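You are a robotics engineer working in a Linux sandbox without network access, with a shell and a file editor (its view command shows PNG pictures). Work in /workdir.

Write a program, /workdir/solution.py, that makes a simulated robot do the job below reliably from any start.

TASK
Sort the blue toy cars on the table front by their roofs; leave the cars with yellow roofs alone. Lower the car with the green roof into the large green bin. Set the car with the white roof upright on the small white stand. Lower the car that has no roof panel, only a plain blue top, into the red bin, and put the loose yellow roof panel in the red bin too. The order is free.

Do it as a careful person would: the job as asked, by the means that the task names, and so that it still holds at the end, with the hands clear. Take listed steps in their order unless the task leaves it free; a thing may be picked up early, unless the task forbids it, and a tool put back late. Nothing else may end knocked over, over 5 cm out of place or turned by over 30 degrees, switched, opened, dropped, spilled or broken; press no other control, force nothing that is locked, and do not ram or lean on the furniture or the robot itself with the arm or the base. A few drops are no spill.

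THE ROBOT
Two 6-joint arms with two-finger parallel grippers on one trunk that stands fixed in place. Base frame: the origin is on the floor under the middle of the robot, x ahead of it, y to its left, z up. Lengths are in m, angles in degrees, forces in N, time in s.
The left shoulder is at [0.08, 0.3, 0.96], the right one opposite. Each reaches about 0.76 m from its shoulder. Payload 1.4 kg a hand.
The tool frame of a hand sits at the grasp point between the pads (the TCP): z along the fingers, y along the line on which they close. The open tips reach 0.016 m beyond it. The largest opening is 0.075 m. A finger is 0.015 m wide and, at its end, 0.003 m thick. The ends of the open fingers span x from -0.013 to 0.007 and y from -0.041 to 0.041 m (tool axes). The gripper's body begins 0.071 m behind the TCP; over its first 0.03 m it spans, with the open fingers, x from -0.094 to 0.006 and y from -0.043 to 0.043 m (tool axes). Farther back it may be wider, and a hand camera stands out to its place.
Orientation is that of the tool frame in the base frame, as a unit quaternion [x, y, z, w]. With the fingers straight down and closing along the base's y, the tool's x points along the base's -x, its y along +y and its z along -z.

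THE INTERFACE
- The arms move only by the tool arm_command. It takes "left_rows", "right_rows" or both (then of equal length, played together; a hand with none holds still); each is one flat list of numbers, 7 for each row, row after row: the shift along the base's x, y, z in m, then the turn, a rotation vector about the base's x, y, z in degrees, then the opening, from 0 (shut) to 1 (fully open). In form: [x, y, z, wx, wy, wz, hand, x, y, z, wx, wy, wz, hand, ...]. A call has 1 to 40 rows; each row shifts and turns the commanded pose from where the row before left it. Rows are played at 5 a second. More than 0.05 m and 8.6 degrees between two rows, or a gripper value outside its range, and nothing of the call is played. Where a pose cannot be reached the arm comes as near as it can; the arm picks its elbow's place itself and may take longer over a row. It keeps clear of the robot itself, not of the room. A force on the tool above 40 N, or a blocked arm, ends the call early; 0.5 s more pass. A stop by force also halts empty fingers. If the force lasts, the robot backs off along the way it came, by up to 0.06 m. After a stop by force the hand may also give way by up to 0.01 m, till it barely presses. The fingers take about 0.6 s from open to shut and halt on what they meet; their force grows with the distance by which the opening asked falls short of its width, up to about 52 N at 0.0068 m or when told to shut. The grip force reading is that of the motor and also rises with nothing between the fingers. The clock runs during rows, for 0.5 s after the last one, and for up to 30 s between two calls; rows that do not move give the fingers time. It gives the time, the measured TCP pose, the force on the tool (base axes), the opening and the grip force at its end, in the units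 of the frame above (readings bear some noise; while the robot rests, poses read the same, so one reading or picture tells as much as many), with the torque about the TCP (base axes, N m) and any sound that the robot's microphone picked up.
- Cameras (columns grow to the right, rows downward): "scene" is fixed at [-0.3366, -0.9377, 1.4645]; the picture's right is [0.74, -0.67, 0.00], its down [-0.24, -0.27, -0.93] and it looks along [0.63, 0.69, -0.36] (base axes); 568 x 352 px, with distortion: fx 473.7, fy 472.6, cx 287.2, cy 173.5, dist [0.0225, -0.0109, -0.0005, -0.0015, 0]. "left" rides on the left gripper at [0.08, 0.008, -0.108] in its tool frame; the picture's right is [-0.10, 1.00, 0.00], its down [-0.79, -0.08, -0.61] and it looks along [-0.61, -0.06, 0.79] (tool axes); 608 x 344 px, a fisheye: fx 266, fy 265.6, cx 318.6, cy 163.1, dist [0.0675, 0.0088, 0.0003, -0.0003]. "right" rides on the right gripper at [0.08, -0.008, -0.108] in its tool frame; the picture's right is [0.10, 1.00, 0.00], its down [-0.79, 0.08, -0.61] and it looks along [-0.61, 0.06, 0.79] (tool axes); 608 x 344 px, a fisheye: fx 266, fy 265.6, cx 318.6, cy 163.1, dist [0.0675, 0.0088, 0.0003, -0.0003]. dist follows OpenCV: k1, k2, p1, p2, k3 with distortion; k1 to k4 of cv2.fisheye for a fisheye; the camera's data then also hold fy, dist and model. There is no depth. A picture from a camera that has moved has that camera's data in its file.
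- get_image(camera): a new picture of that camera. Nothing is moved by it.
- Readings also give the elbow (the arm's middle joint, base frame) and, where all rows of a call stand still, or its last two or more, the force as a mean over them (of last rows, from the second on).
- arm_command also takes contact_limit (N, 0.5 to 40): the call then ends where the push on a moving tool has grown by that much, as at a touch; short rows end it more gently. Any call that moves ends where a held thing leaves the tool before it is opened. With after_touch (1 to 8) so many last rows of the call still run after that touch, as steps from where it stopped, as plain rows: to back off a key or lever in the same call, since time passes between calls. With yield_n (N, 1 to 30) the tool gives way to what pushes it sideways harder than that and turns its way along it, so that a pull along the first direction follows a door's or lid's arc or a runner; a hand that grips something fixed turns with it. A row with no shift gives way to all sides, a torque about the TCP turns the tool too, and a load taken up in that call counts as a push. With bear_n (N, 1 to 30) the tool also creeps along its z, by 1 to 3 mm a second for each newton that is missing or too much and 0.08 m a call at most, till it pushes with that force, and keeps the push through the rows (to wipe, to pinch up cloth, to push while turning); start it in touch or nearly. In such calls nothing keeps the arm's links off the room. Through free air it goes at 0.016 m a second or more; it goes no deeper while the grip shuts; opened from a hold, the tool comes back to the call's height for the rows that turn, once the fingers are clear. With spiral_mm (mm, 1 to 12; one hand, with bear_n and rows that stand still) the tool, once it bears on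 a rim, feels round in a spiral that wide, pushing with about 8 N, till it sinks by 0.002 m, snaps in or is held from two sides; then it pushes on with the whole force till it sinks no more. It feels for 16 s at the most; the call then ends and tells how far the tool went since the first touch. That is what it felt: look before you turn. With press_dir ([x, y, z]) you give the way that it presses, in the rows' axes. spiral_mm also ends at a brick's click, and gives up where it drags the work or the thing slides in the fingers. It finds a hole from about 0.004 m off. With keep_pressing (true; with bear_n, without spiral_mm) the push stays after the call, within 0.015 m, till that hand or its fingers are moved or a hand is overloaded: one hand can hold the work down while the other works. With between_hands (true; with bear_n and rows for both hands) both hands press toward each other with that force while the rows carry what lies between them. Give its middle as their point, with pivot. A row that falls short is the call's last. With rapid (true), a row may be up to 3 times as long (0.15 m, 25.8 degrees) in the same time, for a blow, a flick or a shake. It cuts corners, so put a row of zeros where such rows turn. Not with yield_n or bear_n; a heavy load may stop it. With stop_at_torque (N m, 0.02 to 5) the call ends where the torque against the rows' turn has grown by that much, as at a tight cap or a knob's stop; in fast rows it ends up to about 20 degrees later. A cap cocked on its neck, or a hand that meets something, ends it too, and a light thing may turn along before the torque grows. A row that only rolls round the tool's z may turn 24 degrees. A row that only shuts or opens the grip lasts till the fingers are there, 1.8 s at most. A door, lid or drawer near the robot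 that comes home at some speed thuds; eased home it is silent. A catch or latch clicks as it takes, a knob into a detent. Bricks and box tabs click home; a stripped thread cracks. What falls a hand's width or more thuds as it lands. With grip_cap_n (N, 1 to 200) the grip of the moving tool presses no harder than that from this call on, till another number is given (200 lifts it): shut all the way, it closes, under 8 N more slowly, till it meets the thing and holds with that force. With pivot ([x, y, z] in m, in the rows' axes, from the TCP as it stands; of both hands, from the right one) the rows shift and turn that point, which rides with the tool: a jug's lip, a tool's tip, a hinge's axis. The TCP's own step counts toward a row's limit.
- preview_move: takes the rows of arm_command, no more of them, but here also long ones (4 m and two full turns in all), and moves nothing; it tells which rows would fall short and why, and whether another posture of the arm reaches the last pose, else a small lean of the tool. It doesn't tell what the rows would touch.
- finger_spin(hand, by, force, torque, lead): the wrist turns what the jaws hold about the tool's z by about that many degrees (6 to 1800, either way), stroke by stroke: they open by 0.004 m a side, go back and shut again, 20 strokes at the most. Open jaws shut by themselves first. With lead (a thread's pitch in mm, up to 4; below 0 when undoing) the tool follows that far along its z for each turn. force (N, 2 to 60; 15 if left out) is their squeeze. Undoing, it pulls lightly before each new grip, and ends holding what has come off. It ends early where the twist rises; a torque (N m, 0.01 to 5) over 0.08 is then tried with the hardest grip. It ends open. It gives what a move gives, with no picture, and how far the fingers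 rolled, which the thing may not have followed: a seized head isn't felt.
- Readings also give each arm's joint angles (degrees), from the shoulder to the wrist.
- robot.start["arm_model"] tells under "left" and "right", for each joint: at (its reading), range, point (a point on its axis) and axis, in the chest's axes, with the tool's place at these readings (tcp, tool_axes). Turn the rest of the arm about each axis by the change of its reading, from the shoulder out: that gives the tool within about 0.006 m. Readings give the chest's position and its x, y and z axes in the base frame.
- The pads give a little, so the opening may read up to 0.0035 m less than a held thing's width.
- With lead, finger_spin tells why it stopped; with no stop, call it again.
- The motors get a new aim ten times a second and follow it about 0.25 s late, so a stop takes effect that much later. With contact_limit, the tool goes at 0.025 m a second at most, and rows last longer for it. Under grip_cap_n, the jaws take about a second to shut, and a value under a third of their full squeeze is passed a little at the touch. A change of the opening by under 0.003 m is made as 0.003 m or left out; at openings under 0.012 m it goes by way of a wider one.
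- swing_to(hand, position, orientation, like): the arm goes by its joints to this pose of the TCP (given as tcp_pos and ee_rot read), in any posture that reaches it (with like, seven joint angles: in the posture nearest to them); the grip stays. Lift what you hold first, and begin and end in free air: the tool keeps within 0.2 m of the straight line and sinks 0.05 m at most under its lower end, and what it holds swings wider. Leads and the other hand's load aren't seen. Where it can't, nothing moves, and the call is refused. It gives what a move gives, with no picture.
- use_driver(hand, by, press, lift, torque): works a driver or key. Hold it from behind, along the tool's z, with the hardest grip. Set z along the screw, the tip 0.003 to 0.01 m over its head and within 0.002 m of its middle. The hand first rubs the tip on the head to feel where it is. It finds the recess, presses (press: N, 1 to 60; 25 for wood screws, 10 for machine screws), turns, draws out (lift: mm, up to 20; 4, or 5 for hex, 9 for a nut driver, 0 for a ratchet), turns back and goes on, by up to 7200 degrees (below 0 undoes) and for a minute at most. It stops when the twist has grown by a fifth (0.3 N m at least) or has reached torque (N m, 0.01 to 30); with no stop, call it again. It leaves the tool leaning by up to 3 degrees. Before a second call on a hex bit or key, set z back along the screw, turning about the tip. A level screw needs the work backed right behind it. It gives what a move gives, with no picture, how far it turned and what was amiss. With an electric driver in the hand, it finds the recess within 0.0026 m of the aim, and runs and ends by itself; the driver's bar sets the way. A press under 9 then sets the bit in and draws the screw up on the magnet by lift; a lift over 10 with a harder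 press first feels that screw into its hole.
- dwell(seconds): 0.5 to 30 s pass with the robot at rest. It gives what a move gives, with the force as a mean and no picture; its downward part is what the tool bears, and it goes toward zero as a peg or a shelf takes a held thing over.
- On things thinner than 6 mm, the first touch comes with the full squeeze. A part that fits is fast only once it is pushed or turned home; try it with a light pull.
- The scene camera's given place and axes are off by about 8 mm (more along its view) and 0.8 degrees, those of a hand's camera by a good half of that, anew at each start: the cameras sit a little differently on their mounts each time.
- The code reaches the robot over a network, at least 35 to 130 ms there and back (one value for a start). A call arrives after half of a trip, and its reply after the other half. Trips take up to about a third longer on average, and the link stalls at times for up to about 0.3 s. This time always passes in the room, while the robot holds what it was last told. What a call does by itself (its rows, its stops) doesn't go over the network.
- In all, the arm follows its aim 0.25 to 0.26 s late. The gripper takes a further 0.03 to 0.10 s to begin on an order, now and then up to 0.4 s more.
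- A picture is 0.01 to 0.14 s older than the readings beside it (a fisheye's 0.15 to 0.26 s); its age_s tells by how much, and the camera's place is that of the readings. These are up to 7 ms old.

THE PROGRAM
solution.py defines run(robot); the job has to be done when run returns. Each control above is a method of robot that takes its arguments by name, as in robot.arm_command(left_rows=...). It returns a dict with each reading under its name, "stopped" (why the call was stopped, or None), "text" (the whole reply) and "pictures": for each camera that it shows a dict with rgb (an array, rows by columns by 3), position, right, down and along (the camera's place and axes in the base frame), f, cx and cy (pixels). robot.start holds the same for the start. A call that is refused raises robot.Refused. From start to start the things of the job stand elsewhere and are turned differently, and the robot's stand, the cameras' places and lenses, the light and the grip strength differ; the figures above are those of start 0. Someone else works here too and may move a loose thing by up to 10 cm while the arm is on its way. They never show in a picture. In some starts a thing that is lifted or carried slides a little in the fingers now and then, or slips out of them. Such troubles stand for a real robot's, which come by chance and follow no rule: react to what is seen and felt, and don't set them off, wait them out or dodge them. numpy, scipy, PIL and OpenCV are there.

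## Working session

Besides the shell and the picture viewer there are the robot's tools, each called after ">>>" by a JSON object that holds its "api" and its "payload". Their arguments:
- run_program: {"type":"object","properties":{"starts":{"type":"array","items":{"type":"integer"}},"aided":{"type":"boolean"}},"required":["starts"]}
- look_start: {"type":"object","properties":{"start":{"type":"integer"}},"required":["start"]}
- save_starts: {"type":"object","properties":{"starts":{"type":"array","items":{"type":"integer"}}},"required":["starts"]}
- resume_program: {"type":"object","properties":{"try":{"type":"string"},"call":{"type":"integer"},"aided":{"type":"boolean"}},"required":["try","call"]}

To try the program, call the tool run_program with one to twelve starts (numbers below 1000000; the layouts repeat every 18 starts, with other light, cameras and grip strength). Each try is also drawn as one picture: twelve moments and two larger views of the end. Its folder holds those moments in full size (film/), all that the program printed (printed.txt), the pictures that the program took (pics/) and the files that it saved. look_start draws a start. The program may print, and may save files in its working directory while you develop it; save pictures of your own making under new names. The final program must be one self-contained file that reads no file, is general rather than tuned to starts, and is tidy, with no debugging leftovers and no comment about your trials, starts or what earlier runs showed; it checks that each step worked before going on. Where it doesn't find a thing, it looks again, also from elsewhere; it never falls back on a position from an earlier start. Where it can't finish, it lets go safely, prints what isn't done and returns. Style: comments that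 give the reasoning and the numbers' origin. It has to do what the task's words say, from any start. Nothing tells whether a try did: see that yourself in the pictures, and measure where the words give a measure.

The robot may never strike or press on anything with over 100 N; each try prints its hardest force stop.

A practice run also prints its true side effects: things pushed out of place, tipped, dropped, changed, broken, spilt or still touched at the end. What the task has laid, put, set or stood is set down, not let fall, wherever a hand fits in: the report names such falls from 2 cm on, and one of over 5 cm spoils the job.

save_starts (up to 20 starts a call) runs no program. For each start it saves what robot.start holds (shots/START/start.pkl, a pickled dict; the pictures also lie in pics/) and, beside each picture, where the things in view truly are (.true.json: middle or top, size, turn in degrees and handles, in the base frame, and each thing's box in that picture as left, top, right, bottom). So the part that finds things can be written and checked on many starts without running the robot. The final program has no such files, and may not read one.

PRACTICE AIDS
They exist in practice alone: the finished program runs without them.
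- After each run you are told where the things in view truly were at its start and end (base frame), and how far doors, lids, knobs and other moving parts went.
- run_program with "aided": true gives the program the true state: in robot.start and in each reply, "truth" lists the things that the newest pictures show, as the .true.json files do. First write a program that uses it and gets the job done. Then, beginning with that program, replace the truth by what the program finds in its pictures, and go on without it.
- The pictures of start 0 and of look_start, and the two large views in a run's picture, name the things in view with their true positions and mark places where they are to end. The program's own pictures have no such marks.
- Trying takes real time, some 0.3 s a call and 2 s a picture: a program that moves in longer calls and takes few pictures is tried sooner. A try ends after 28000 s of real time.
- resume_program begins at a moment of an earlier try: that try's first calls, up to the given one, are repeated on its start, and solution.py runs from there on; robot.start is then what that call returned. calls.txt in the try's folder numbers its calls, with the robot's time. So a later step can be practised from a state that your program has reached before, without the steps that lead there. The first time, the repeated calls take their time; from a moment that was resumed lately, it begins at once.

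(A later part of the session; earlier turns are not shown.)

```bash
cd /workdir; cat src/00_head* src/10_geometry* src/20_arm*
```

```text
"""Sorts the blue toy cars on the bench front by their roofs.

The arms are soft and are read several degrees wrong, so the work is guided by the hand cameras:

* Each thing has a small painted model. Laying its edges on a picture gives its pose to the camera.
* One Kalman filter takes all such poses and estimates where the things are and how the arms err.
* For each move a grip and two postures, one to take and one to set down, are chosen together, so that
  the hand and its load clear everything. If no one grip does both, the thing is set down on the way.
* The hand comes down by stages and looks at each. Afterwards a fresh look has to show the thing at its
  home. After any trouble the hands are emptied and drawn back, and the step begins anew.

Lengths are in metres and angles in radians, except in the tables of sizes, which are in millimetres.
"""
import cv2
import numpy as np
from scipy.spatial import ConvexHull
from scipy.spatial.transform import Rotation

HANDS = ('left', 'right')
MM = 0.001
DEG = np.pi / 180
BENCH = 0.85  # height of the bench top over the floor
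OPEN = 0.075  # the fingers' largest opening


class Trouble(Exception):
    """A step could not be done; the text says why."""


# ---------------------------------------------------------------- geometry
# Poses are 4 x 4 matrices. All helpers also take whole arrays of them.

def norm(v):
    return np.sqrt(np.einsum('...i,...i->...', v, v))


def unit(v):
    return v / (norm(v)[..., None] + 1e-12)


def pose_of(step):
    """The pose with this shift (first three numbers) and rotation vector (last three)."""
    step = np.asarray(step, float)
    pose = np.zeros(step.shape[:-1] + (4, 4))
    turn = Rotation.from_rotvec(step[..., 3:].reshape(-1, 3)).as_matrix()
    pose[..., :3, :3] = turn.reshape(step.shape[:-1] + (3, 3))
    pose[..., :3, 3] = step[..., :3]
    pose[..., 3, 3] = 1
    return pose


def step_of(pose):
    """The inverse of pose_of."""
    turn = Rotation.from_matrix(pose[..., :3, :3].reshape(-1, 3, 3)).as_rotvec()
    return np.concatenate([pose[..., :3, 3], turn.reshape(pose.shape[:-2] + (3,))], -1)


def pose_from(position, axes):
    """The pose with these x, y and z axes, which need not be exactly square."""
    pose = np.eye(4)
    pose[:3, :3] = Rotation.from_matrix(np.transpose(axes)).as_matrix()
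    pose[:3, 3] = position
    return pose


def upright(x, y, z, heading):
    x, y, z, heading = np.broadcast_arrays(x, y, z, heading)
    return pose_of(np.stack([x, y, z, 0 * x, 0 * x, heading], -1))


def leaning(x, y, z, heading, lean):
    """A hand with its fingers down, then leant so that they point toward the heading."""
    lean = np.asarray(lean, float)[..., None]
    return upright(x, y, z, heading) @ pose_of((np.pi - lean) * [0, 0, 0, 0, 1, 0])


def heading_of(pose):
    return np.arctan2(pose[..., 1, 0], pose[..., 0, 0])


def inverse(pose):
    back = np.zeros_like(pose)
    back[..., :3, :3] = pose[..., :3, :3].swapaxes(-1, -2)
    back[..., :3, 3:] = -back[..., :3, :3] @ pose[..., :3, 3:]
    back[..., 3, 3] = 1
    return back


def moved(pose, points):
    """The points, given in the pose's frame, in the frame that the pose is given in."""
    return points @ pose[..., :3, :3].swapaxes(-1, -2) + pose[..., None, :3, 3]


def gap(goal, pose):
    """Shift and turn, in the base's axes, that lead from the pose to the goal."""
    change = goal @ inverse(pose)
    change[..., :3, 3] = goal[..., :3, 3] - pose[..., :3, 3]
    return step_of(change)


def over(value):
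    return np.maximum(value, 0)


def ramp(value, low, high):
    """0 at low and before it, 1 at high and beyond it."""
    return np.clip((value - low) / (high - low), 0, 1)


def sigmas(x, y, z, tilt, turn):
    """Standard deviations of a pose in its own axes, from mm and degrees."""
    return np.array([x * MM, y * MM, z * MM, tilt * DEG, tilt * DEG, turn * DEG])


def joined(*terms):
    """Misfits of many kinds as one vector. The first term has the full number of axes."""
    return np.concatenate([t if t.ndim == terms[0].ndim else t[..., None] for t in terms], -1)


def minimise(misfit, x, rounds, longest=0.25):
    """Levenberg-Marquardt on each row of x at once. Returns the rows and their squared misfits."""
    x = np.array(x, float)
    eye, nudge = np.eye(x.shape[1]), 2e-4
    damping = np.full(len(x), 10.0)
    now = misfit(x[:, None])[:, 0]
    for _ in range(rounds):
        slope = (misfit(x[:, None] + nudge * eye) - now[:, None]) / nudge
        step = -np.linalg.solve(slope @ slope.swapaxes(1, 2) + damping[:, None, None] * eye,
                                slope @ now[..., None])[..., 0]
        step *= np.minimum(1, longest / (np.abs(step).max(1, keepdims=True) + 1e-12))
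        trial = misfit((x + step)[:, None])[:, 0]
        better = norm(trial) < norm(now)
        x[better] += step[better]
        now[better] = trial[better]
        damping = np.where(better, damping / 3, damping * 8)
    return x, norm(now) ** 2


def search(score, spread, chance, count):
    """The cross-entropy method: the step that best combines a high score with being likely under spread."""
    prior = np.linalg.inv(spread + 1e-10 * np.eye(6))
    steps = chance.multivariate_normal(np.zeros(6), spread, 2 * count, method='eigh')
    steps[0] = 0
    scatter = steps.copy()
    for shrink in (0.35, 0.2, 0.12, 0.06, 0):
        order = np.argsort(((steps @ prior) * steps).sum(1) / 2 - score(steps))
        best = steps[order[:12]]
        steps = best[chance.integers(12, size=count)] + shrink * chance.permutation(scatter)[:count]
        steps[:12] = best
    return best[0]


# ---------------------------------------------------------------- the arms

JOINTS = [0, 1, 3, 4, 5, 6]  # the third of the seven listed joints does not move
STIFFNESS = np.array([80, 80, 80, 10, 10, 10.0])  # N m/rad, from the sag under a load
# By so much a joint trails its command through friction; the shoulder's grows with the reach (per m).
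DEAD_BAND = np.array([0.2, 0.0, 0.25, 0.35, 0.25, 0.25]) * DEG
SHOULDER_BAND = np.array([0, 1.2, 0, 0, 0, 0]) * DEG
STRAIGHT_ELBOW = 14 * DEG  # the elbow's reading with the arm stretched
LEVER = np.array([1, 1, 1, 0.15, 0.15, 0.15])  # a turn counts as the shift it gives at 0.15 m
# The same for a hand that is about to land: a turn counts at the fingers' length. The height matters least,
# as the landing takes it up, and it is the hardest to set, as the shoulder sticks and then jumps.
LANDING = np.array([1, 1, 0.4, 0.06, 0.06, 0.06])


class Arm:
    """One arm's kinematics, and its motion along paths of joint angles."""

    def __init__(self, robot, hand):
        self.robot, self.hand = robot, hand
        start = robot.start
        model = start['arm_model'][hand]
        chest = pose_from(start['chest position'], start['chest axes'])
        self.home = np.array(model['at'])[JOINTS] * DEG
        self.limits = np.array(model['range'])[JOINTS].T * DEG
        # With the elbow nearer to straight, the joints' friction can read as 40 N and stop the arm.
        self.limits[0, 2] = STRAIGHT_ELBOW + 9 * DEG
        self.points = moved(chest, np.array(model['point'])[JOINTS])
        self.axes = unit(np.array(model['axis'])[JOINTS] @ chest[:3, :3].T)
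        self.home_tool = chest @ pose_from(model['tcp'], model['tool_axes'])
        self.twists = np.zeros((6, 4, 4))
        self.twists[:, :3, :3] = np.cross(np.eye(3), self.axes[:, None])
        self.twists[:, :3, 3] = np.cross(self.points, self.axes)

        self.read(start)
        picture = start['pictures'][hand]
        self.mount = inverse(self.reading) @ pose_from(
            picture['position'], [picture['right'], picture['down'], picture['along']])
        self.aim = self.reading  # the commanded pose, from which the next row starts
        self.goal = self.q  # the joint angles last asked for
        self.side = np.zeros(6)  # which way each joint last moved
        self.trim = np.zeros(6)  # what the last corrections added to the command
        self.opening = 1.0
        self.weight, self.weight_at = 0.0, np.zeros(3)  # the load, and where in the tool it acts
        self.rest = None  # the posture in which it waits, high and out of the other arm's way
        self.picture, self.seen = None, []  # its last picture, and the things that this confirmed

    def links(self, q):
        """How each link has been displaced from the model's posture at these joint angles."""
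        turn = (q - self.home)[..., None, None]
        links = np.eye(4) + np.sin(turn) * self.twists + (1 - np.cos(turn)) * (self.twists @ self.twists)
        for joint in range(1, 6):
            links[..., joint, :, :] = links[..., joint - 1, :, :] @ links[..., joint, :, :]
        return links

    def tool(self, q):
        """The tool's pose as it would be read at these joint angles."""
        return self.links(q)[..., 5, :, :] @ self.home_tool

    def strain(self, q):
        """A misfit that sets in 12 degrees before a joint's limit and is steep in the last 4."""
        spare = np.minimum(q - self.limits[0], self.limits[1] - q)
        return over(12 * DEG - spare) / (4 * DEG) + over(4 * DEG - spare) / (0.3 * DEG)

    @staticmethod
    def stretch(q):
        """A misfit for less than 15 mm of reach to spare. Upper arm and forearm are 0.516 m together."""
        return over(15 * MM - 0.516 * (1 - np.cos((q[..., 2] - STRAIGHT_ELBOW) / 2))) / (3 * MM)

    def read(self, reply):
        """Takes the readings over. The tool's pose is read finer than the joints, so it refines them."""
        axes = Rotation.from_quat(reply[self.hand + '_ee_rot']).as_matrix().T
        self.reading = pose_from(reply[self.hand + '_tcp_pos'], axes)
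        self.width = reply[self.hand + '_gripper_width']
        rough = np.array(reply[self.hand + '_joint angles'])[JOINTS] * DEG
        self.q = minimise(lambda q: joined(
            gap(self.reading, self.tool(q)) * LEVER / (0.15 * MM), (q - rough) / (0.3 * DEG)), [rough], 2)[0][0]

    def aim_for(self, q):
        """The command that brings the soft joints to rest at q, against friction and the load."""
        links = self.links(q)
        centre = moved(links[5] @ self.home_tool, self.weight_at[None])
        axes = (links[:, :3, :3] @ self.axes[..., None])[..., 0]
        points = moved(links, self.points[:, None])[:, 0]
        torque = (np.cross(centre - points, [0, 0, self.weight]) * axes).sum(1)
        band = DEAD_BAND + SHOULDER_BAND * norm((centre[0] - points[1])[:2])
        return self.tool(np.clip(q + self.side * band + self.trim + torque / STIFFNESS, *self.limits))

    def play(self, aims):
        """Sends the poses as rows, cut to the 0.05 m and 8.6 degrees that a row may have, 40 to a call."""
        steps = []
        for last, aim in zip([self.aim] + aims, aims):
            step = gap(aim, last)
            parts = 1 + int(max(norm(step[:3]) / 0.045, norm(step[3:]) / (8 * DEG)))
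            steps += [step / parts] * parts
        for first in range(0, len(steps), 40):
            call = steps[first:first + 40]
            rows = np.ravel([[*step[:3], *step[3:] / DEG, self.opening] for step in call]).tolist()
            reply = self.robot.arm_command(**{self.hand + '_rows': rows})
            self.read(reply)
            for step in call:
                self.aim = pose_from(self.aim[:3, 3] + step[:3], (pose_of(step) @ self.aim)[:3, :3].T)
            if reply['stopped']:  # the commanded pose is now the measured one
                self.aim, self.goal, self.side, self.trim = self.reading, self.q, np.zeros(6), np.zeros(6)
                raise Trouble(f"the {self.hand} arm was stopped: {reply['stopped']}")

    def follow(self, path, pace=1.0):
        """Goes through the postures, at about 0.12 m/s and 25 degrees/s times the pace."""
        aims, last = [], self.q
        for corner in path:
            shift = norm(gap(self.tool(corner), self.tool(last))[:3])
            parts = 1 + int(max(shift / 0.025, np.abs(corner - last).max() / (5 * DEG)) / pace)
            side = np.where(np.abs(corner - last) > 0.15 * DEG, np.sign(corner - last), self.side)
            # A correction holds near where it was made, and only until its joint turns back.
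            self.trim *= (side == self.side) * np.exp(-np.abs(corner - last).max() / (15 * DEG))
            self.side = side
            aims += [self.aim_for(q) for q in np.linspace(last, corner, parts + 1)[1:]]
            last = corner
        self.goal = last
        self.play(aims + aims[-1:])

    def settle(self, within=1.3 * MM, tries=6):
        """Corrects what friction has left of the way to the goal. For free air only."""
        goal = self.tool(self.goal)
        for _ in range(tries):
            if norm(gap(goal, self.reading) * LANDING) < within:
                break
            # The shoulder sticks most. The others do the work of any joint that has not answered so far.
            reluctance = np.array([1, 5, 1, 1, 1, 1]) / DEG * (1 + (self.trim / (0.7 * DEG)) ** 2)
            better = minimise(lambda q: joined(
                gap(goal, self.tool(q)) * LANDING / (0.5 * MM), (q - self.q) * reluctance), [self.q], 3)[0][0]
            self.trim = np.clip(self.trim + 0.85 * (better - self.q), -2.5 * DEG, 2.5 * DEG)
            self.play([self.aim_for(self.goal)])

    def sink(self, q):
        """The last millimetres down to q. Friction may swallow half of them, so they are made up for;
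        if the hand rests on something, the soft arm turns that into 3 N at the most."""
        self.follow([q], 0.3)
        for _ in range(2):
            short = self.reading[2, 3] - self.tool(q)[2, 3]
            if short > 2.5 * MM:
                self.play([upright(0, 0, -min(short, 6 * MM), 0) @ self.aim])

    def grip(self, opening):
        """Four still rows give the fingers their 0.6 s."""
        self.opening = opening
        self.play([self.aim] * 4)
```

```bash
cd /workdir; cat src/30_* src/40_*
```

```text
# ---------------------------------------------------------------- the shapes of things
# Each shape is a set of painted convex parts. The sizes, in mm, were measured in close pictures.
# A thing's frame lies on the ground under its middle, with x toward its front and z up.

NONE, BLUE, GREEN, RED, YELLOW, WHITE, DARK = range(7)


class Shape:
    """parts is a list of (paint, corner points). The blocks, if given, stand for it in keeping clear of it."""

    def __init__(self, parts, colour=NONE, blocks=None, glossy=False):
        self.colour = colour  # the paint that covers most of it
        self.paints = np.array([paint for paint, _ in parts])
        self.parts = [np.array(points, float) * MM for _, points in parts]
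        planes, firsts, edges, sides, owners = [], [], [], [], []
        for number, points in enumerate(self.parts):  # each part's faces, and the edges where two of them meet
            hull = ConvexHull(points)
            _, kept, face = np.unique(hull.equations.round(5) + 0.0, axis=0, return_index=True, return_inverse=True)
            face = face.ravel() + len(planes)
            firsts.append(len(planes))
            planes += list(hull.equations[kept])
            for triangle, corner in np.argwhere(face[:, None] < face[hull.neighbors]):
                edges.append(points[np.delete(hull.simplices[triangle], corner)])
                sides.append((face[triangle], face[hull.neighbors[triangle, corner]]))
                owners.append(number)
        self.planes, self.firsts = np.array(planes, np.float32), firsts
        self.edges, self.sides, self.owners = np.array(edges), np.array(sides), np.array(owners)
        self.ahead = 2 * MM * (self.paints != colour) * (colour == BLUE)  # a car's flat details win a tie
        corners = np.vstack(self.parts)
        self.low, self.high = corners.min(0), corners.max(0)
        self.middle = (self.low + self.high) / 2
        self.radius = norm(corners - self.middle).max()
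        self.corners = corners[ConvexHull(corners).vertices]
        outer = (corners @ self.planes[:, :3].T + self.planes[:, 3]).max(0) < 5 * MM
        self.glossy = np.flatnonzero(glossy & outer & (np.abs(self.planes[:, 2]) < 0.5))
        blocks = [np.array(points) * MM for points in blocks] if blocks else [corners]
        self.blocks = np.array([(points.min(0), points.max(0)) for points in blocks]).swapaxes(0, 1)

    def distance(self, points):
        """From each point to the nearest of the blocks that stand for the shape; below 0 inside."""
        distance = norm(points - self.middle) - self.radius
        near = distance < 0.1
        out = np.maximum(self.blocks[0] - points[near, None], points[near, None] - self.blocks[1])
        distance[near] = (norm(np.maximum(out, 0)) + np.minimum(out.max(-1), 0)).min(-1)
        return distance

    def cast(self, pose, rays):
        """How far each ray from the camera goes to the shape (inf: it misses), and the part it meets.
        That is -1 on a glossy outer wall seen at over 60 degrees, which mirrors the bench and has no colour."""
        depth, part = np.full(len(rays), np.inf), np.zeros(len(rays), int)
        eye, rays = inverse(pose)[:3, 3], rays @ pose[:3, :3]
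        way = self.middle - eye
        near = (norm(way) < self.radius) | (norm(np.cross(rays, way)) < self.radius) & (rays @ way > 0)
        if near.any():
            slope = rays[near].astype(np.float32) @ self.planes[:, :3].T + np.float32(1e-9)
            reach = -(self.planes @ np.append(eye, 1).astype(np.float32)) / slope
            enter = np.maximum.reduceat(np.where(slope < 0, reach, -np.inf), self.firsts, axis=1)
            leave = np.minimum.reduceat(np.where(slope < 0, np.inf, reach), self.firsts, axis=1)
            enter[(enter > leave) | (enter < 0)] = np.inf
            sheen = (reach[:, self.glossy] == enter.min(1, keepdims=True)) & (slope[:, self.glossy] > -0.5)
            depth[near], part[near] = enter.min(1), np.where(sheen.any(1), -1, (enter - self.ahead).argmin(1))
        return depth, part


def box(xs, ys, zs):
    return [(x, y, z) for x in xs for y in ys for z in zs]


def other_side(points):
    return [(x, -y, z) for x, y, z in points]


def both_sides(points):
    return list(points) + other_side(points)


def ring(radius, corners):
    angle = (np.arange(corners) + 0.5) * 2 * np.pi / corners
    return zip(radius * np.cos(angle), radius * np.sin(angle))


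# The left half of a car's body, as convex pieces that share their end sections.
NOSE = [(82, 12.5, 14), (81.5, 12.5, 27), (78.5, 30.5, 11.5), (79, 29.5, 29), (73, 20, 37.5), (69.5, 39, 10.5),
        (71, 39.5, 30.5), (67, 33, 38.5), (48, 40, 8), (49, 42.5, 32), (48.5, 36, 43), (48, 15, 43)]
DOOR_FRONT = [(19.5, 36, 9), (20, 39, 29), (19, 36.5, 40.5), (18.5, 28.5, 47)]
DOOR_BACK = [(-25, 36, 8.5), (-24.5, 39.5, 28.5), (-25, 37.5, 41), (-25, 28, 46)]
TAIL = [(-52, 40, 8), (-51.5, 42.5, 32.5), (-52.5, 35.5, 45.5), (-72, 38, 9.5), (-72.5, 40, 34.5), (-73, 31.5, 45),
        (-78, 31, 12), (-79, 30.5, 38), (-80.5, 14, 14.5), (-81, 14.5, 41)]
CABIN = [(20, 32, 45.5), (-52, 30, 45), (5.5, 25.5, 60.5), (-39, 25, 59.5)]
# Its dark panes.
WINDSCREEN = [(18.5, 24, 47), (8, 20.5, 57)]
REAR_WINDOW = [(-52.5, 24, 46), (-39, 20, 58)]
GRILLE = [(82, 13.5, 17), (82, 13.5, 22.5)]
SIDE_WINDOW = [(7, 29.5, 46.5), (-34.5, 28.5, 47), (0.5, 27, 57), (-32, 26.5, 56.5)]
# A quarter of a roof panel's plate, which is 45 by 57 mm with round corners.
PLATE = [(22.5, 23, 4), (20.5, 26, 4.5), (14.5, 28.5, 4.5), (22.5, 22.5, 5.5), (20, 25.5, 5.5), (15, 28, 5.5),
         (19, 12, 7)]
# A finger's outline from its tip to its root: x, thickness, z in the tool frame.
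FINGER_END = [(6, 2.5, 16.5), (-5.5, 2.5, 17.5)]
FINGER_MIDDLE = [(6.5, 6.5, -10), (-19, 5, 1)]
FINGER_ROOT = [(7, 21.5, -47.5), (-41, 8, -33.5), (-54, 20, -51)]
# The rest of the hand, as far as it may hide things: the fingers' slides, the rail between them, the motor.
HAND_BODY = Shape([(DARK, points) for points in (
    box((-94, 9), (-66, -30), (-75, -48)), box((-94, 9), (30, 66), (-75, -48)),
    box((-94, 6), (-30, 30), (-75, -60)), box((-94, 9), (-45, 45), (-190, -75)))])


def screw_head(x, z):
    return [(x + a, b, z - down) for a, b in ring(4.5, 8) for down in (0, 1.5)]


def wheel(x):
    """Tyre, rim and hub of a left wheel."""
    return [(paint, [(x + a, y, 17 + b) for a, b in ring(radius, corners) for y in ys]) for paint, radius, corners, ys
            in ((DARK, 17, 16, (32, 42.5)), (WHITE, 11.5, 16, (42.5, 42.8)), (RED, 4.5, 8, (42.5, 43.7)))]


def roof_panel(paint, x, z):
    """The parts of a panel: four tabs, and the plate on them."""
    signs = [(a, b) for a in (-1, 1) for b in (-1, 1)]
    tabs = [box((x + a * 5, x + a * 13), (b * 26.5, b * 28), (z, z + 4.5)) for a, b in signs]
    plate = [(x + a * u, b * v, z + w) for u, v, w in PLATE for a, b in signs]
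    return [(paint, points) for points in tabs + [plate]]


def car_shape(roof):
    """A car with a roof panel of that paint, or with none (BLUE). The roof is its last part."""
    parts = [(BLUE, both_sides(points))
             for points in (NOSE + DOOR_FRONT, DOOR_FRONT + DOOR_BACK, DOOR_BACK + TAIL, CABIN)]
    for pane in (WINDSCREEN, REAR_WINDOW, GRILLE):
        parts.append((DARK, both_sides([(x - np.sign(x) * back, y, z) for x, y, z in pane for back in (0, 0.5)])))
    left = [(DARK, [(x, y - back, z) for x, y, z in SIDE_WINDOW for back in (0, 0.5)])] + wheel(48.5) + wheel(-51)
    parts += left + [(paint, other_side(points)) for paint, points in left] + [(RED, screw_head(33, 47))]
    if roof == BLUE:
        parts += [(RED, screw_head(-24.5, 65.5)), (BLUE, box((-36, 3), (-22, 22), (59, 60.5)))]
    else:
        parts += [(RED, screw_head(-24, 65))] + roof_panel(roof, -18.5, 57.5)
    return Shape(parts, BLUE, blocks=[box((-81, 82), (-42, 42), (0, 46)), box((-46, 13), (-29, 29), (46, 65))])


def bin_shape(paint):
    """An open bin that widens a little upward. Its front wall is low and bears a white label."""
    end, side, height, front, wall = 116, 74.5, 125, 69, 3

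    def piece(xs, ys, zs):  # x and y as at the rim
        return [(x - np.sign(x) * 3 * (1 - z / height), y - np.sign(y) * 5.5 * (1 - z / height), z)
                for x, y, z in box(xs, ys, zs)]
    left = [piece((-end, end), (side - wall, side), (0, height)),
            piece((end - wall, end), (side - 10.5, side), (front, height))]  # a post beside the open front
    walls = left + [other_side(points) for points in left] + [
        piece((-end, wall - end), (-side, side), (0, height)),
        piece((end - wall, end), (-side, side), (0, front)),
        piece((-end, 15 - end), (-side, side), (107, 111))]  # a ledge along the back wall
    floor = piece((-end, end), (-side, side), (0, 5))
    label = piece((end - 1, end + 3.5), (-56, 56), (34.5, 55))
    return Shape([(paint, points) for points in walls + [floor]] + [(WHITE, label)], paint, blocks=walls, glossy=True)


def stand_shape():
    """A plate on a pedestal, with a lip at each end and a lipped tab at each side. It is as white as
    the bench; what shows are its upright faces, which are darker. So each piece is dark with a white top."""
    pieces = [((-89, 89), (-25, 25), 34, 38), ((-14, 14), (-44.5, 44.5), 34, 38)]
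    for sign in (-1, 1):
        pieces += [((sign * 85, sign * 89), (-25, 25), 38, 46), ((-14, 14), (sign * 41.5, sign * 44.5), 38, 41.5)]
    return Shape([(DARK, box(xs, ys, (low, high - 0.1))) for xs, ys, low, high in pieces] +
                 [(WHITE, box(xs, ys, (high - 0.1, high))) for xs, ys, _, high in pieces] +
                 [(NONE, box((-25, 25), (-26.5, 26.5), (0, 3)))])  # the foot, which its own shadow hides


def fingers_shape(width):
    """The two fingers in the tool frame, that far apart."""
    pieces = [[(x, width / MM / 2 + y * out, z) for x, y, z in points for out in (0, 1)]
              for points in (FINGER_END + FINGER_MIDDLE, FINGER_MIDDLE + FINGER_ROOT)]
    return Shape([(DARK, points) for points in pieces + [other_side(points) for points in pieces]])


# ---------------------------------------------------------------- pictures

# Hue, its tolerance (degrees) and the least saturation of each paint, in pictures freed of their colour cast.
PAINTS = {BLUE: (209, 20, 0.36), GREEN: (128, 36, 0.22), RED: (355, 24, 0.24), YELLOW: (48, 18, 0.28)}


class Fit:
    """A pose that a picture gave: rows @ (step from it) should equal values, each give or take 1."""

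    def __init__(self, pose, rows, values, agreement, points):
        basis, self.rows = np.linalg.qr(rows)
        self.pose, self.values = pose, basis.T @ values
        self.agreement, self.points = agreement, points  # the share and the number of edge points found


class Picture:
    """A hand camera's picture. Poses given to it are in the camera's frame; others is a list of the
    (shape, pose) of all else that is known to be around, which may hide what is looked for."""

    def __init__(self, data):
        self.focal, self.centre = np.array([data['f'], data['fy']]), np.array([data['cx'], data['cy']])
        self.angles = np.linspace(0, np.pi / 2, 400)
        self.radii = self.angles * (1 + sum(k * self.angles ** (2 * i + 2) for i, k in enumerate(data['dist'])))
        self.size = np.array(data['rgb'].shape[1::-1])
        rgb = cv2.GaussianBlur(data['rgb'].astype(np.float32), (0, 0), 0.7)
        # The bench and the walls are nearly grey, so the bright, pale pixels give the colour cast.
        pale = (rgb.min(2) > 0.7 * rgb.max(2)) & (rgb.min(2) > 100) & (rgb.max(2) < 250)
        if pale.sum() > 2000:
            rgb *= rgb[pale].mean() / rgb[pale].mean(0)
        self.rgb = rgb
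        hue, saturation, value = cv2.split(cv2.cvtColor(rgb + 6, cv2.COLOR_RGB2HSV))
        # cues[paint] rises by about 1 where a pixel of that paint begins.
        self.cues = np.zeros((7,) + hue.shape, np.float32)
        for paint, (middle, half, least) in PAINTS.items():
            off = np.abs((hue - middle + 180) % 360 - 180)
            self.cues[paint] = ramp(off, half + 5, half - 5) * ramp(saturation, least - 0.08, least + 0.12)
        self.cues[DARK] = -np.log(value + 10) / 0.7  # half the brightness makes 1
        self.brightness = value / np.percentile(value, 90)  # about 1 on the white bench
        self.paint = np.where(self.cues[BLUE:WHITE].max(0) > 0.5, BLUE + self.cues[BLUE:WHITE].argmax(0),
                              np.where(self.brightness > 0.5, WHITE, DARK))

    def pixels(self, points):
        """Where the points show, by OpenCV's fisheye model."""
        side = norm(points[..., :2]) + 1e-9
        angle = np.arctan2(side, points[..., 2])
        radius = np.interp(angle, self.angles, self.radii)
        return points[..., :2] * (radius / side)[..., None] * self.focal + self.centre

    def rays(self, pixels):
        flat = (pixels - self.centre) / self.focal
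        angle = np.interp(norm(flat), self.radii, self.angles)[..., None]
        return np.concatenate([unit(flat) * np.sin(angle), np.cos(angle)], -1)

    def shows(self, pixels):
        """Inside the picture, and inside the lens's circle."""
        return (np.abs(pixels - self.size / 2) < self.size / 2 - 4).all(-1) & (norm(pixels - self.centre) < 312)

    @staticmethod
    def at(plane, pixels):
        return cv2.remap(plane, pixels.astype(np.float32), None, cv2.INTER_LINEAR, borderMode=cv2.BORDER_REPLICATE)

    @staticmethod
    def first_hits(scene, rays):
        """For each ray: the depth, the number of the shape in the scene, its part and its paint."""
        depth, which, part, paint = np.full(len(rays), np.inf), *np.full((3, len(rays)), [[-1], [0], [NONE]])
        for number, (shape, pose) in enumerate(scene):
            far, piece = shape.cast(pose, rays)
            hit = far < depth
            depth[hit], which[hit], part[hit] = far[hit], number, piece[hit]
            paint[hit] = np.append(shape.paints, NONE)[piece[hit]]
        return depth, which, part, paint

    def outline(self, shape, pose, others, spacing=4.0):
        """Points on the edges of the shape that ought to show, their directions, and the paints beside them."""
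        eye = inverse(pose)[:3, 3]
        facing = (shape.planes @ np.append(eye, 1) > 0)[shape.sides]
        edges = np.flatnonzero(facing[:, 0] != facing[:, 1])  # the rim of each convex part
        ends = shape.edges[edges]
        run = np.append(0, np.cumsum(norm(np.diff(unit(ends - eye), axis=1))[:, 0] * self.focal[0]))
        spot = np.interp(np.arange(0.5, run[-1], max(spacing, run[-1] / 1200)), run, np.arange(len(run)))
        edges, ends = edges[spot.astype(int)], ends[spot.astype(int)]
        along = ends[:, 1] - ends[:, 0]
        points, along = ends[:, 0] + (spot % 1)[:, None] * along, unit(along)
        pixels, across = self.edge_pixels(pose, points, along)
        keep = self.shows(pixels)
        edges, points, along, pixels, across = (a[keep] for a in (edges, points, along, pixels, across))

        # Rays on and just beside each point tell whether it is hidden, and whether the paint changes there.
        probes = pixels + np.array([0, -1.5, 1.5])[:, None, None] * across
        depth, which, part, paint = (a.reshape(3, -1) for a in self.first_hits(
            [(shape, pose)] + others, self.rays(probes.reshape(-1, 2))))
        distance = norm(points - eye)
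        keep = (depth[0] > distance - 2.5 * MM) & ((which[1:] == 0) & (part[1:] == shape.owners[edges])).any(0)
        keep &= ((which[1:] <= 0) | (depth[1:] > distance)).all(0)
        keep &= (paint[1] != paint[2]) & ~np.isin(paint[1:], (NONE, WHITE)).all(0)
        return points[keep], along[keep], paint[1:].T[keep]

    def edge_pixels(self, pose, points, along):
        """Where edge points lie in the picture, and the direction across the edge there."""
        pixels = self.pixels(moved(pose, points))
        tangent = unit(self.pixels(moved(pose, points + 0.2 * MM * along)) - pixels)
        return pixels, tangent[:, ::-1] * [-1, 1]

    def edge_signs(self, pixels, across, paints, reach):
        """For each point, at whole pixels across its edge: how well an edge between its paints shows
        (0 to 1), and exactly where that edge lies."""
        offsets = np.arange(-reach - 2, reach + 3)
        line = pixels[:, None] + offsets[:, None] * across[:, None]
        tangent = across[:, None, ::-1] * [-1, 1]
        rgb = sum(self.at(self.rgb, line + side * tangent) for side in (-1, 0, 1)) / 3
        slope = norm(rgb[:, 2:] - rgb[:, :-2])
        before, peak, after = slope[:, :-2], slope[:, 1:-1], slope[:, 2:]
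        cues = np.array([self.at(cue, line) for cue in self.cues])
        rows = np.arange(len(pixels))
        change = cues[paints[:, 0], rows] - cues[paints[:, 1], rows]
        fits = ramp(change[:, :-4] - change[:, 4:], 0.1, 0.5)
        contrast = peak / (norm(rgb[:, 2:-2]) + 40)
        sign = fits * ramp(contrast, 0.02, 0.10) * (0.7 + 0.3 * peak / (peak.max(1, keepdims=True) + 1e-6))
        sign *= (peak >= before) & (peak > after) & self.shows(line[:, 2:-2])
        exact = offsets[2:-2] + 0.5 * (after - before) / np.maximum(2 * peak - before - after, 1e-6)
        return sign, np.where(sign > 0, exact, 1e3)

    def fit(self, shape, pose, spread, others, chance):
        """Lays the shape's edges on the picture's. spread is the covariance of the pose's error."""
        prior = np.linalg.inv(spread + 1e-10 * np.eye(6))
        start = pose
        for stage, blur in enumerate((2.5, 1.6, 1.0, 1.0)):  # ever less tolerant of edges that lie off
            points, along, paints = self.outline(shape, pose, others)
            if len(points) < 16:
                return None
            pixels, across = self.edge_pixels(pose, points, along)
            nudged = self.pixels(moved(pose @ pose_of(1e-5 * np.eye(6)), points))
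            lever = ((nudged - pixels) * across).sum(-1).T / 1e-5  # how a step of the pose moves each edge
            # The shapes are right to about 0.7 mm, edges are found to about 0.6 pixels.
            error = np.hypot(0.6, 0.7 * MM * self.focal[0] / norm(moved(pose, points)))
            doubt = np.sqrt(((lever @ spread) * lever).sum(1))
            reach = int(np.clip(2.5 * doubt.max() * (stage == 0), 4 + 2 * error.max(), 20))
            sign, exact = self.edge_signs(pixels, across, paints, reach)
            so_far = step_of(inverse(start) @ pose)
            step = np.zeros(6)
            if stage == 0:  # the nearest edge may be the wrong one, so a broad search comes first
                wide = cv2.GaussianBlur(sign.astype(np.float32), (9, 1), 1.6) * 4
                wide = np.pad(np.minimum(wide, 1), ((0, 0), (1, 1)))
                step = search(lambda steps: wide[np.arange(len(wide)), np.clip(
                    steps @ lever.T + reach + 1.5, 0, 2 * reach + 2).astype(int)].mean(1) * 30, spread, chance, 500)
            for _ in range(4):
                off = (exact - (lever @ step)[:, None]) / error[:, None]
                vote = sign / (1 + (off / (1.5 * blur)) ** 2) ** 2
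                best = vote.argmax(1)[:, None]
                vote, found, off = (np.take_along_axis(a, best, 1)[:, 0] for a in (vote, exact, off))
                # Neighbouring points err together, so all of them count as 16 at most.
                weight = np.sqrt(vote * min(1, 16 / (vote.sum() + 1e-9))) / error
                rows = lever * weight[:, None]
                step = np.linalg.solve(4 * rows.T @ rows + prior, 4 * rows.T @ (found * weight) - prior @ so_far)
            pose = pose @ pose_of(step)
        seen = (np.take_along_axis(sign, best, 1)[:, 0] > 0.2) & (np.abs(off) < 2)
        return Fit(pose, rows, found * weight - rows @ step, seen.mean(), seen.sum())

    def around(self, shape, pose, span, count):
        """About so many pixels, evenly spread, within that distance of the shape's middle."""
        middle = moved(pose, shape.middle[None])[0]
        angle = np.arcsin(span / norm(middle)) if span < norm(middle) else np.pi
        grain = max(1, round(min(angle, 1) * self.focal[0] * np.sqrt(np.pi / count)))
        pixels = np.mgrid[0:self.size[0]:grain, 0:self.size[1]:grain].reshape(2, -1).T
        pixels = pixels[self.shows(pixels)]
        return pixels[self.rays(pixels) @ unit(middle) > np.cos(angle)]

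    def paint_shares(self, shape, pose, others):
        """How much of the shape's main colour, and of its last part's, is there (nan: out of sight)."""
        pixels = self.around(shape, pose, shape.radius, 2500)
        _, which, part, paint = self.first_hits([(shape, pose)] + others, self.rays(pixels))
        right = self.paint[pixels[:, 1], pixels[:, 0]] == paint
        groups = (which == 0) & (paint == shape.colour), (which == 0) & (part == len(shape.parts) - 1)
        return [right[group].mean() if group.sum() >= 15 else np.nan for group in groups]

    def bright_around(self, shape, pose, others):
        """Whether three quarters of the shape and its surroundings are nearly as bright as the bench."""
        pixels = self.around(shape, pose, 1.3 * shape.radius, 2500)
        pixels = pixels[self.first_hits(others, self.rays(pixels))[1] < 0]
        return len(pixels) > 50 and np.percentile(self.brightness[pixels[:, 1], pixels[:, 0]], 25) > 0.7

    def locate(self, shape, pose, spread, others, chance):
        """A rough pose from afar: the one at which the shape's box covers its own colour best."""
        middle = moved(pose, shape.middle[None])[0]
        pixels = self.around(shape, pose, shape.radius + 2.5 * np.sqrt(np.diag(spread)[:3].max()), 4000)
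        rays, paint = self.rays(pixels), self.paint[pixels[:, 1], pixels[:, 0]]
        depth, _, _, known = self.first_hits(others, rays)
        # Covering its own colour gains, covering the bench loses, and much else may be a detail on it.
        worth = np.where(paint == shape.colour, 1.0, np.where(paint == WHITE, -0.7, -0.2))
        worth[(depth < norm(middle)) | (known == shape.colour) & (paint == shape.colour)] = 0
        if (worth > 0).sum() < 8:
            return None
        rays, worth = rays[worth != 0].astype(np.float32), worth[worth != 0]
        low, high = shape.low, shape.high - [0, 0, 0.012 * (shape.colour == BLUE)]  # a cabin fills little

        def cover(steps):
            back = inverse(pose @ pose_of(steps)).astype(np.float32)
            slant = 1 / (back[:, :3, :3] @ rays.T + np.float32(1e-9))
            first, second = ((bound[:, None].astype(np.float32) - back[:, :3, 3:]) * slant for bound in (low, high))
            return (np.minimum(first, second).max(1).clip(0) < np.maximum(first, second).min(1)) @ worth / 4
        return pose @ pose_of(search(cover, spread, chance, 400))
```

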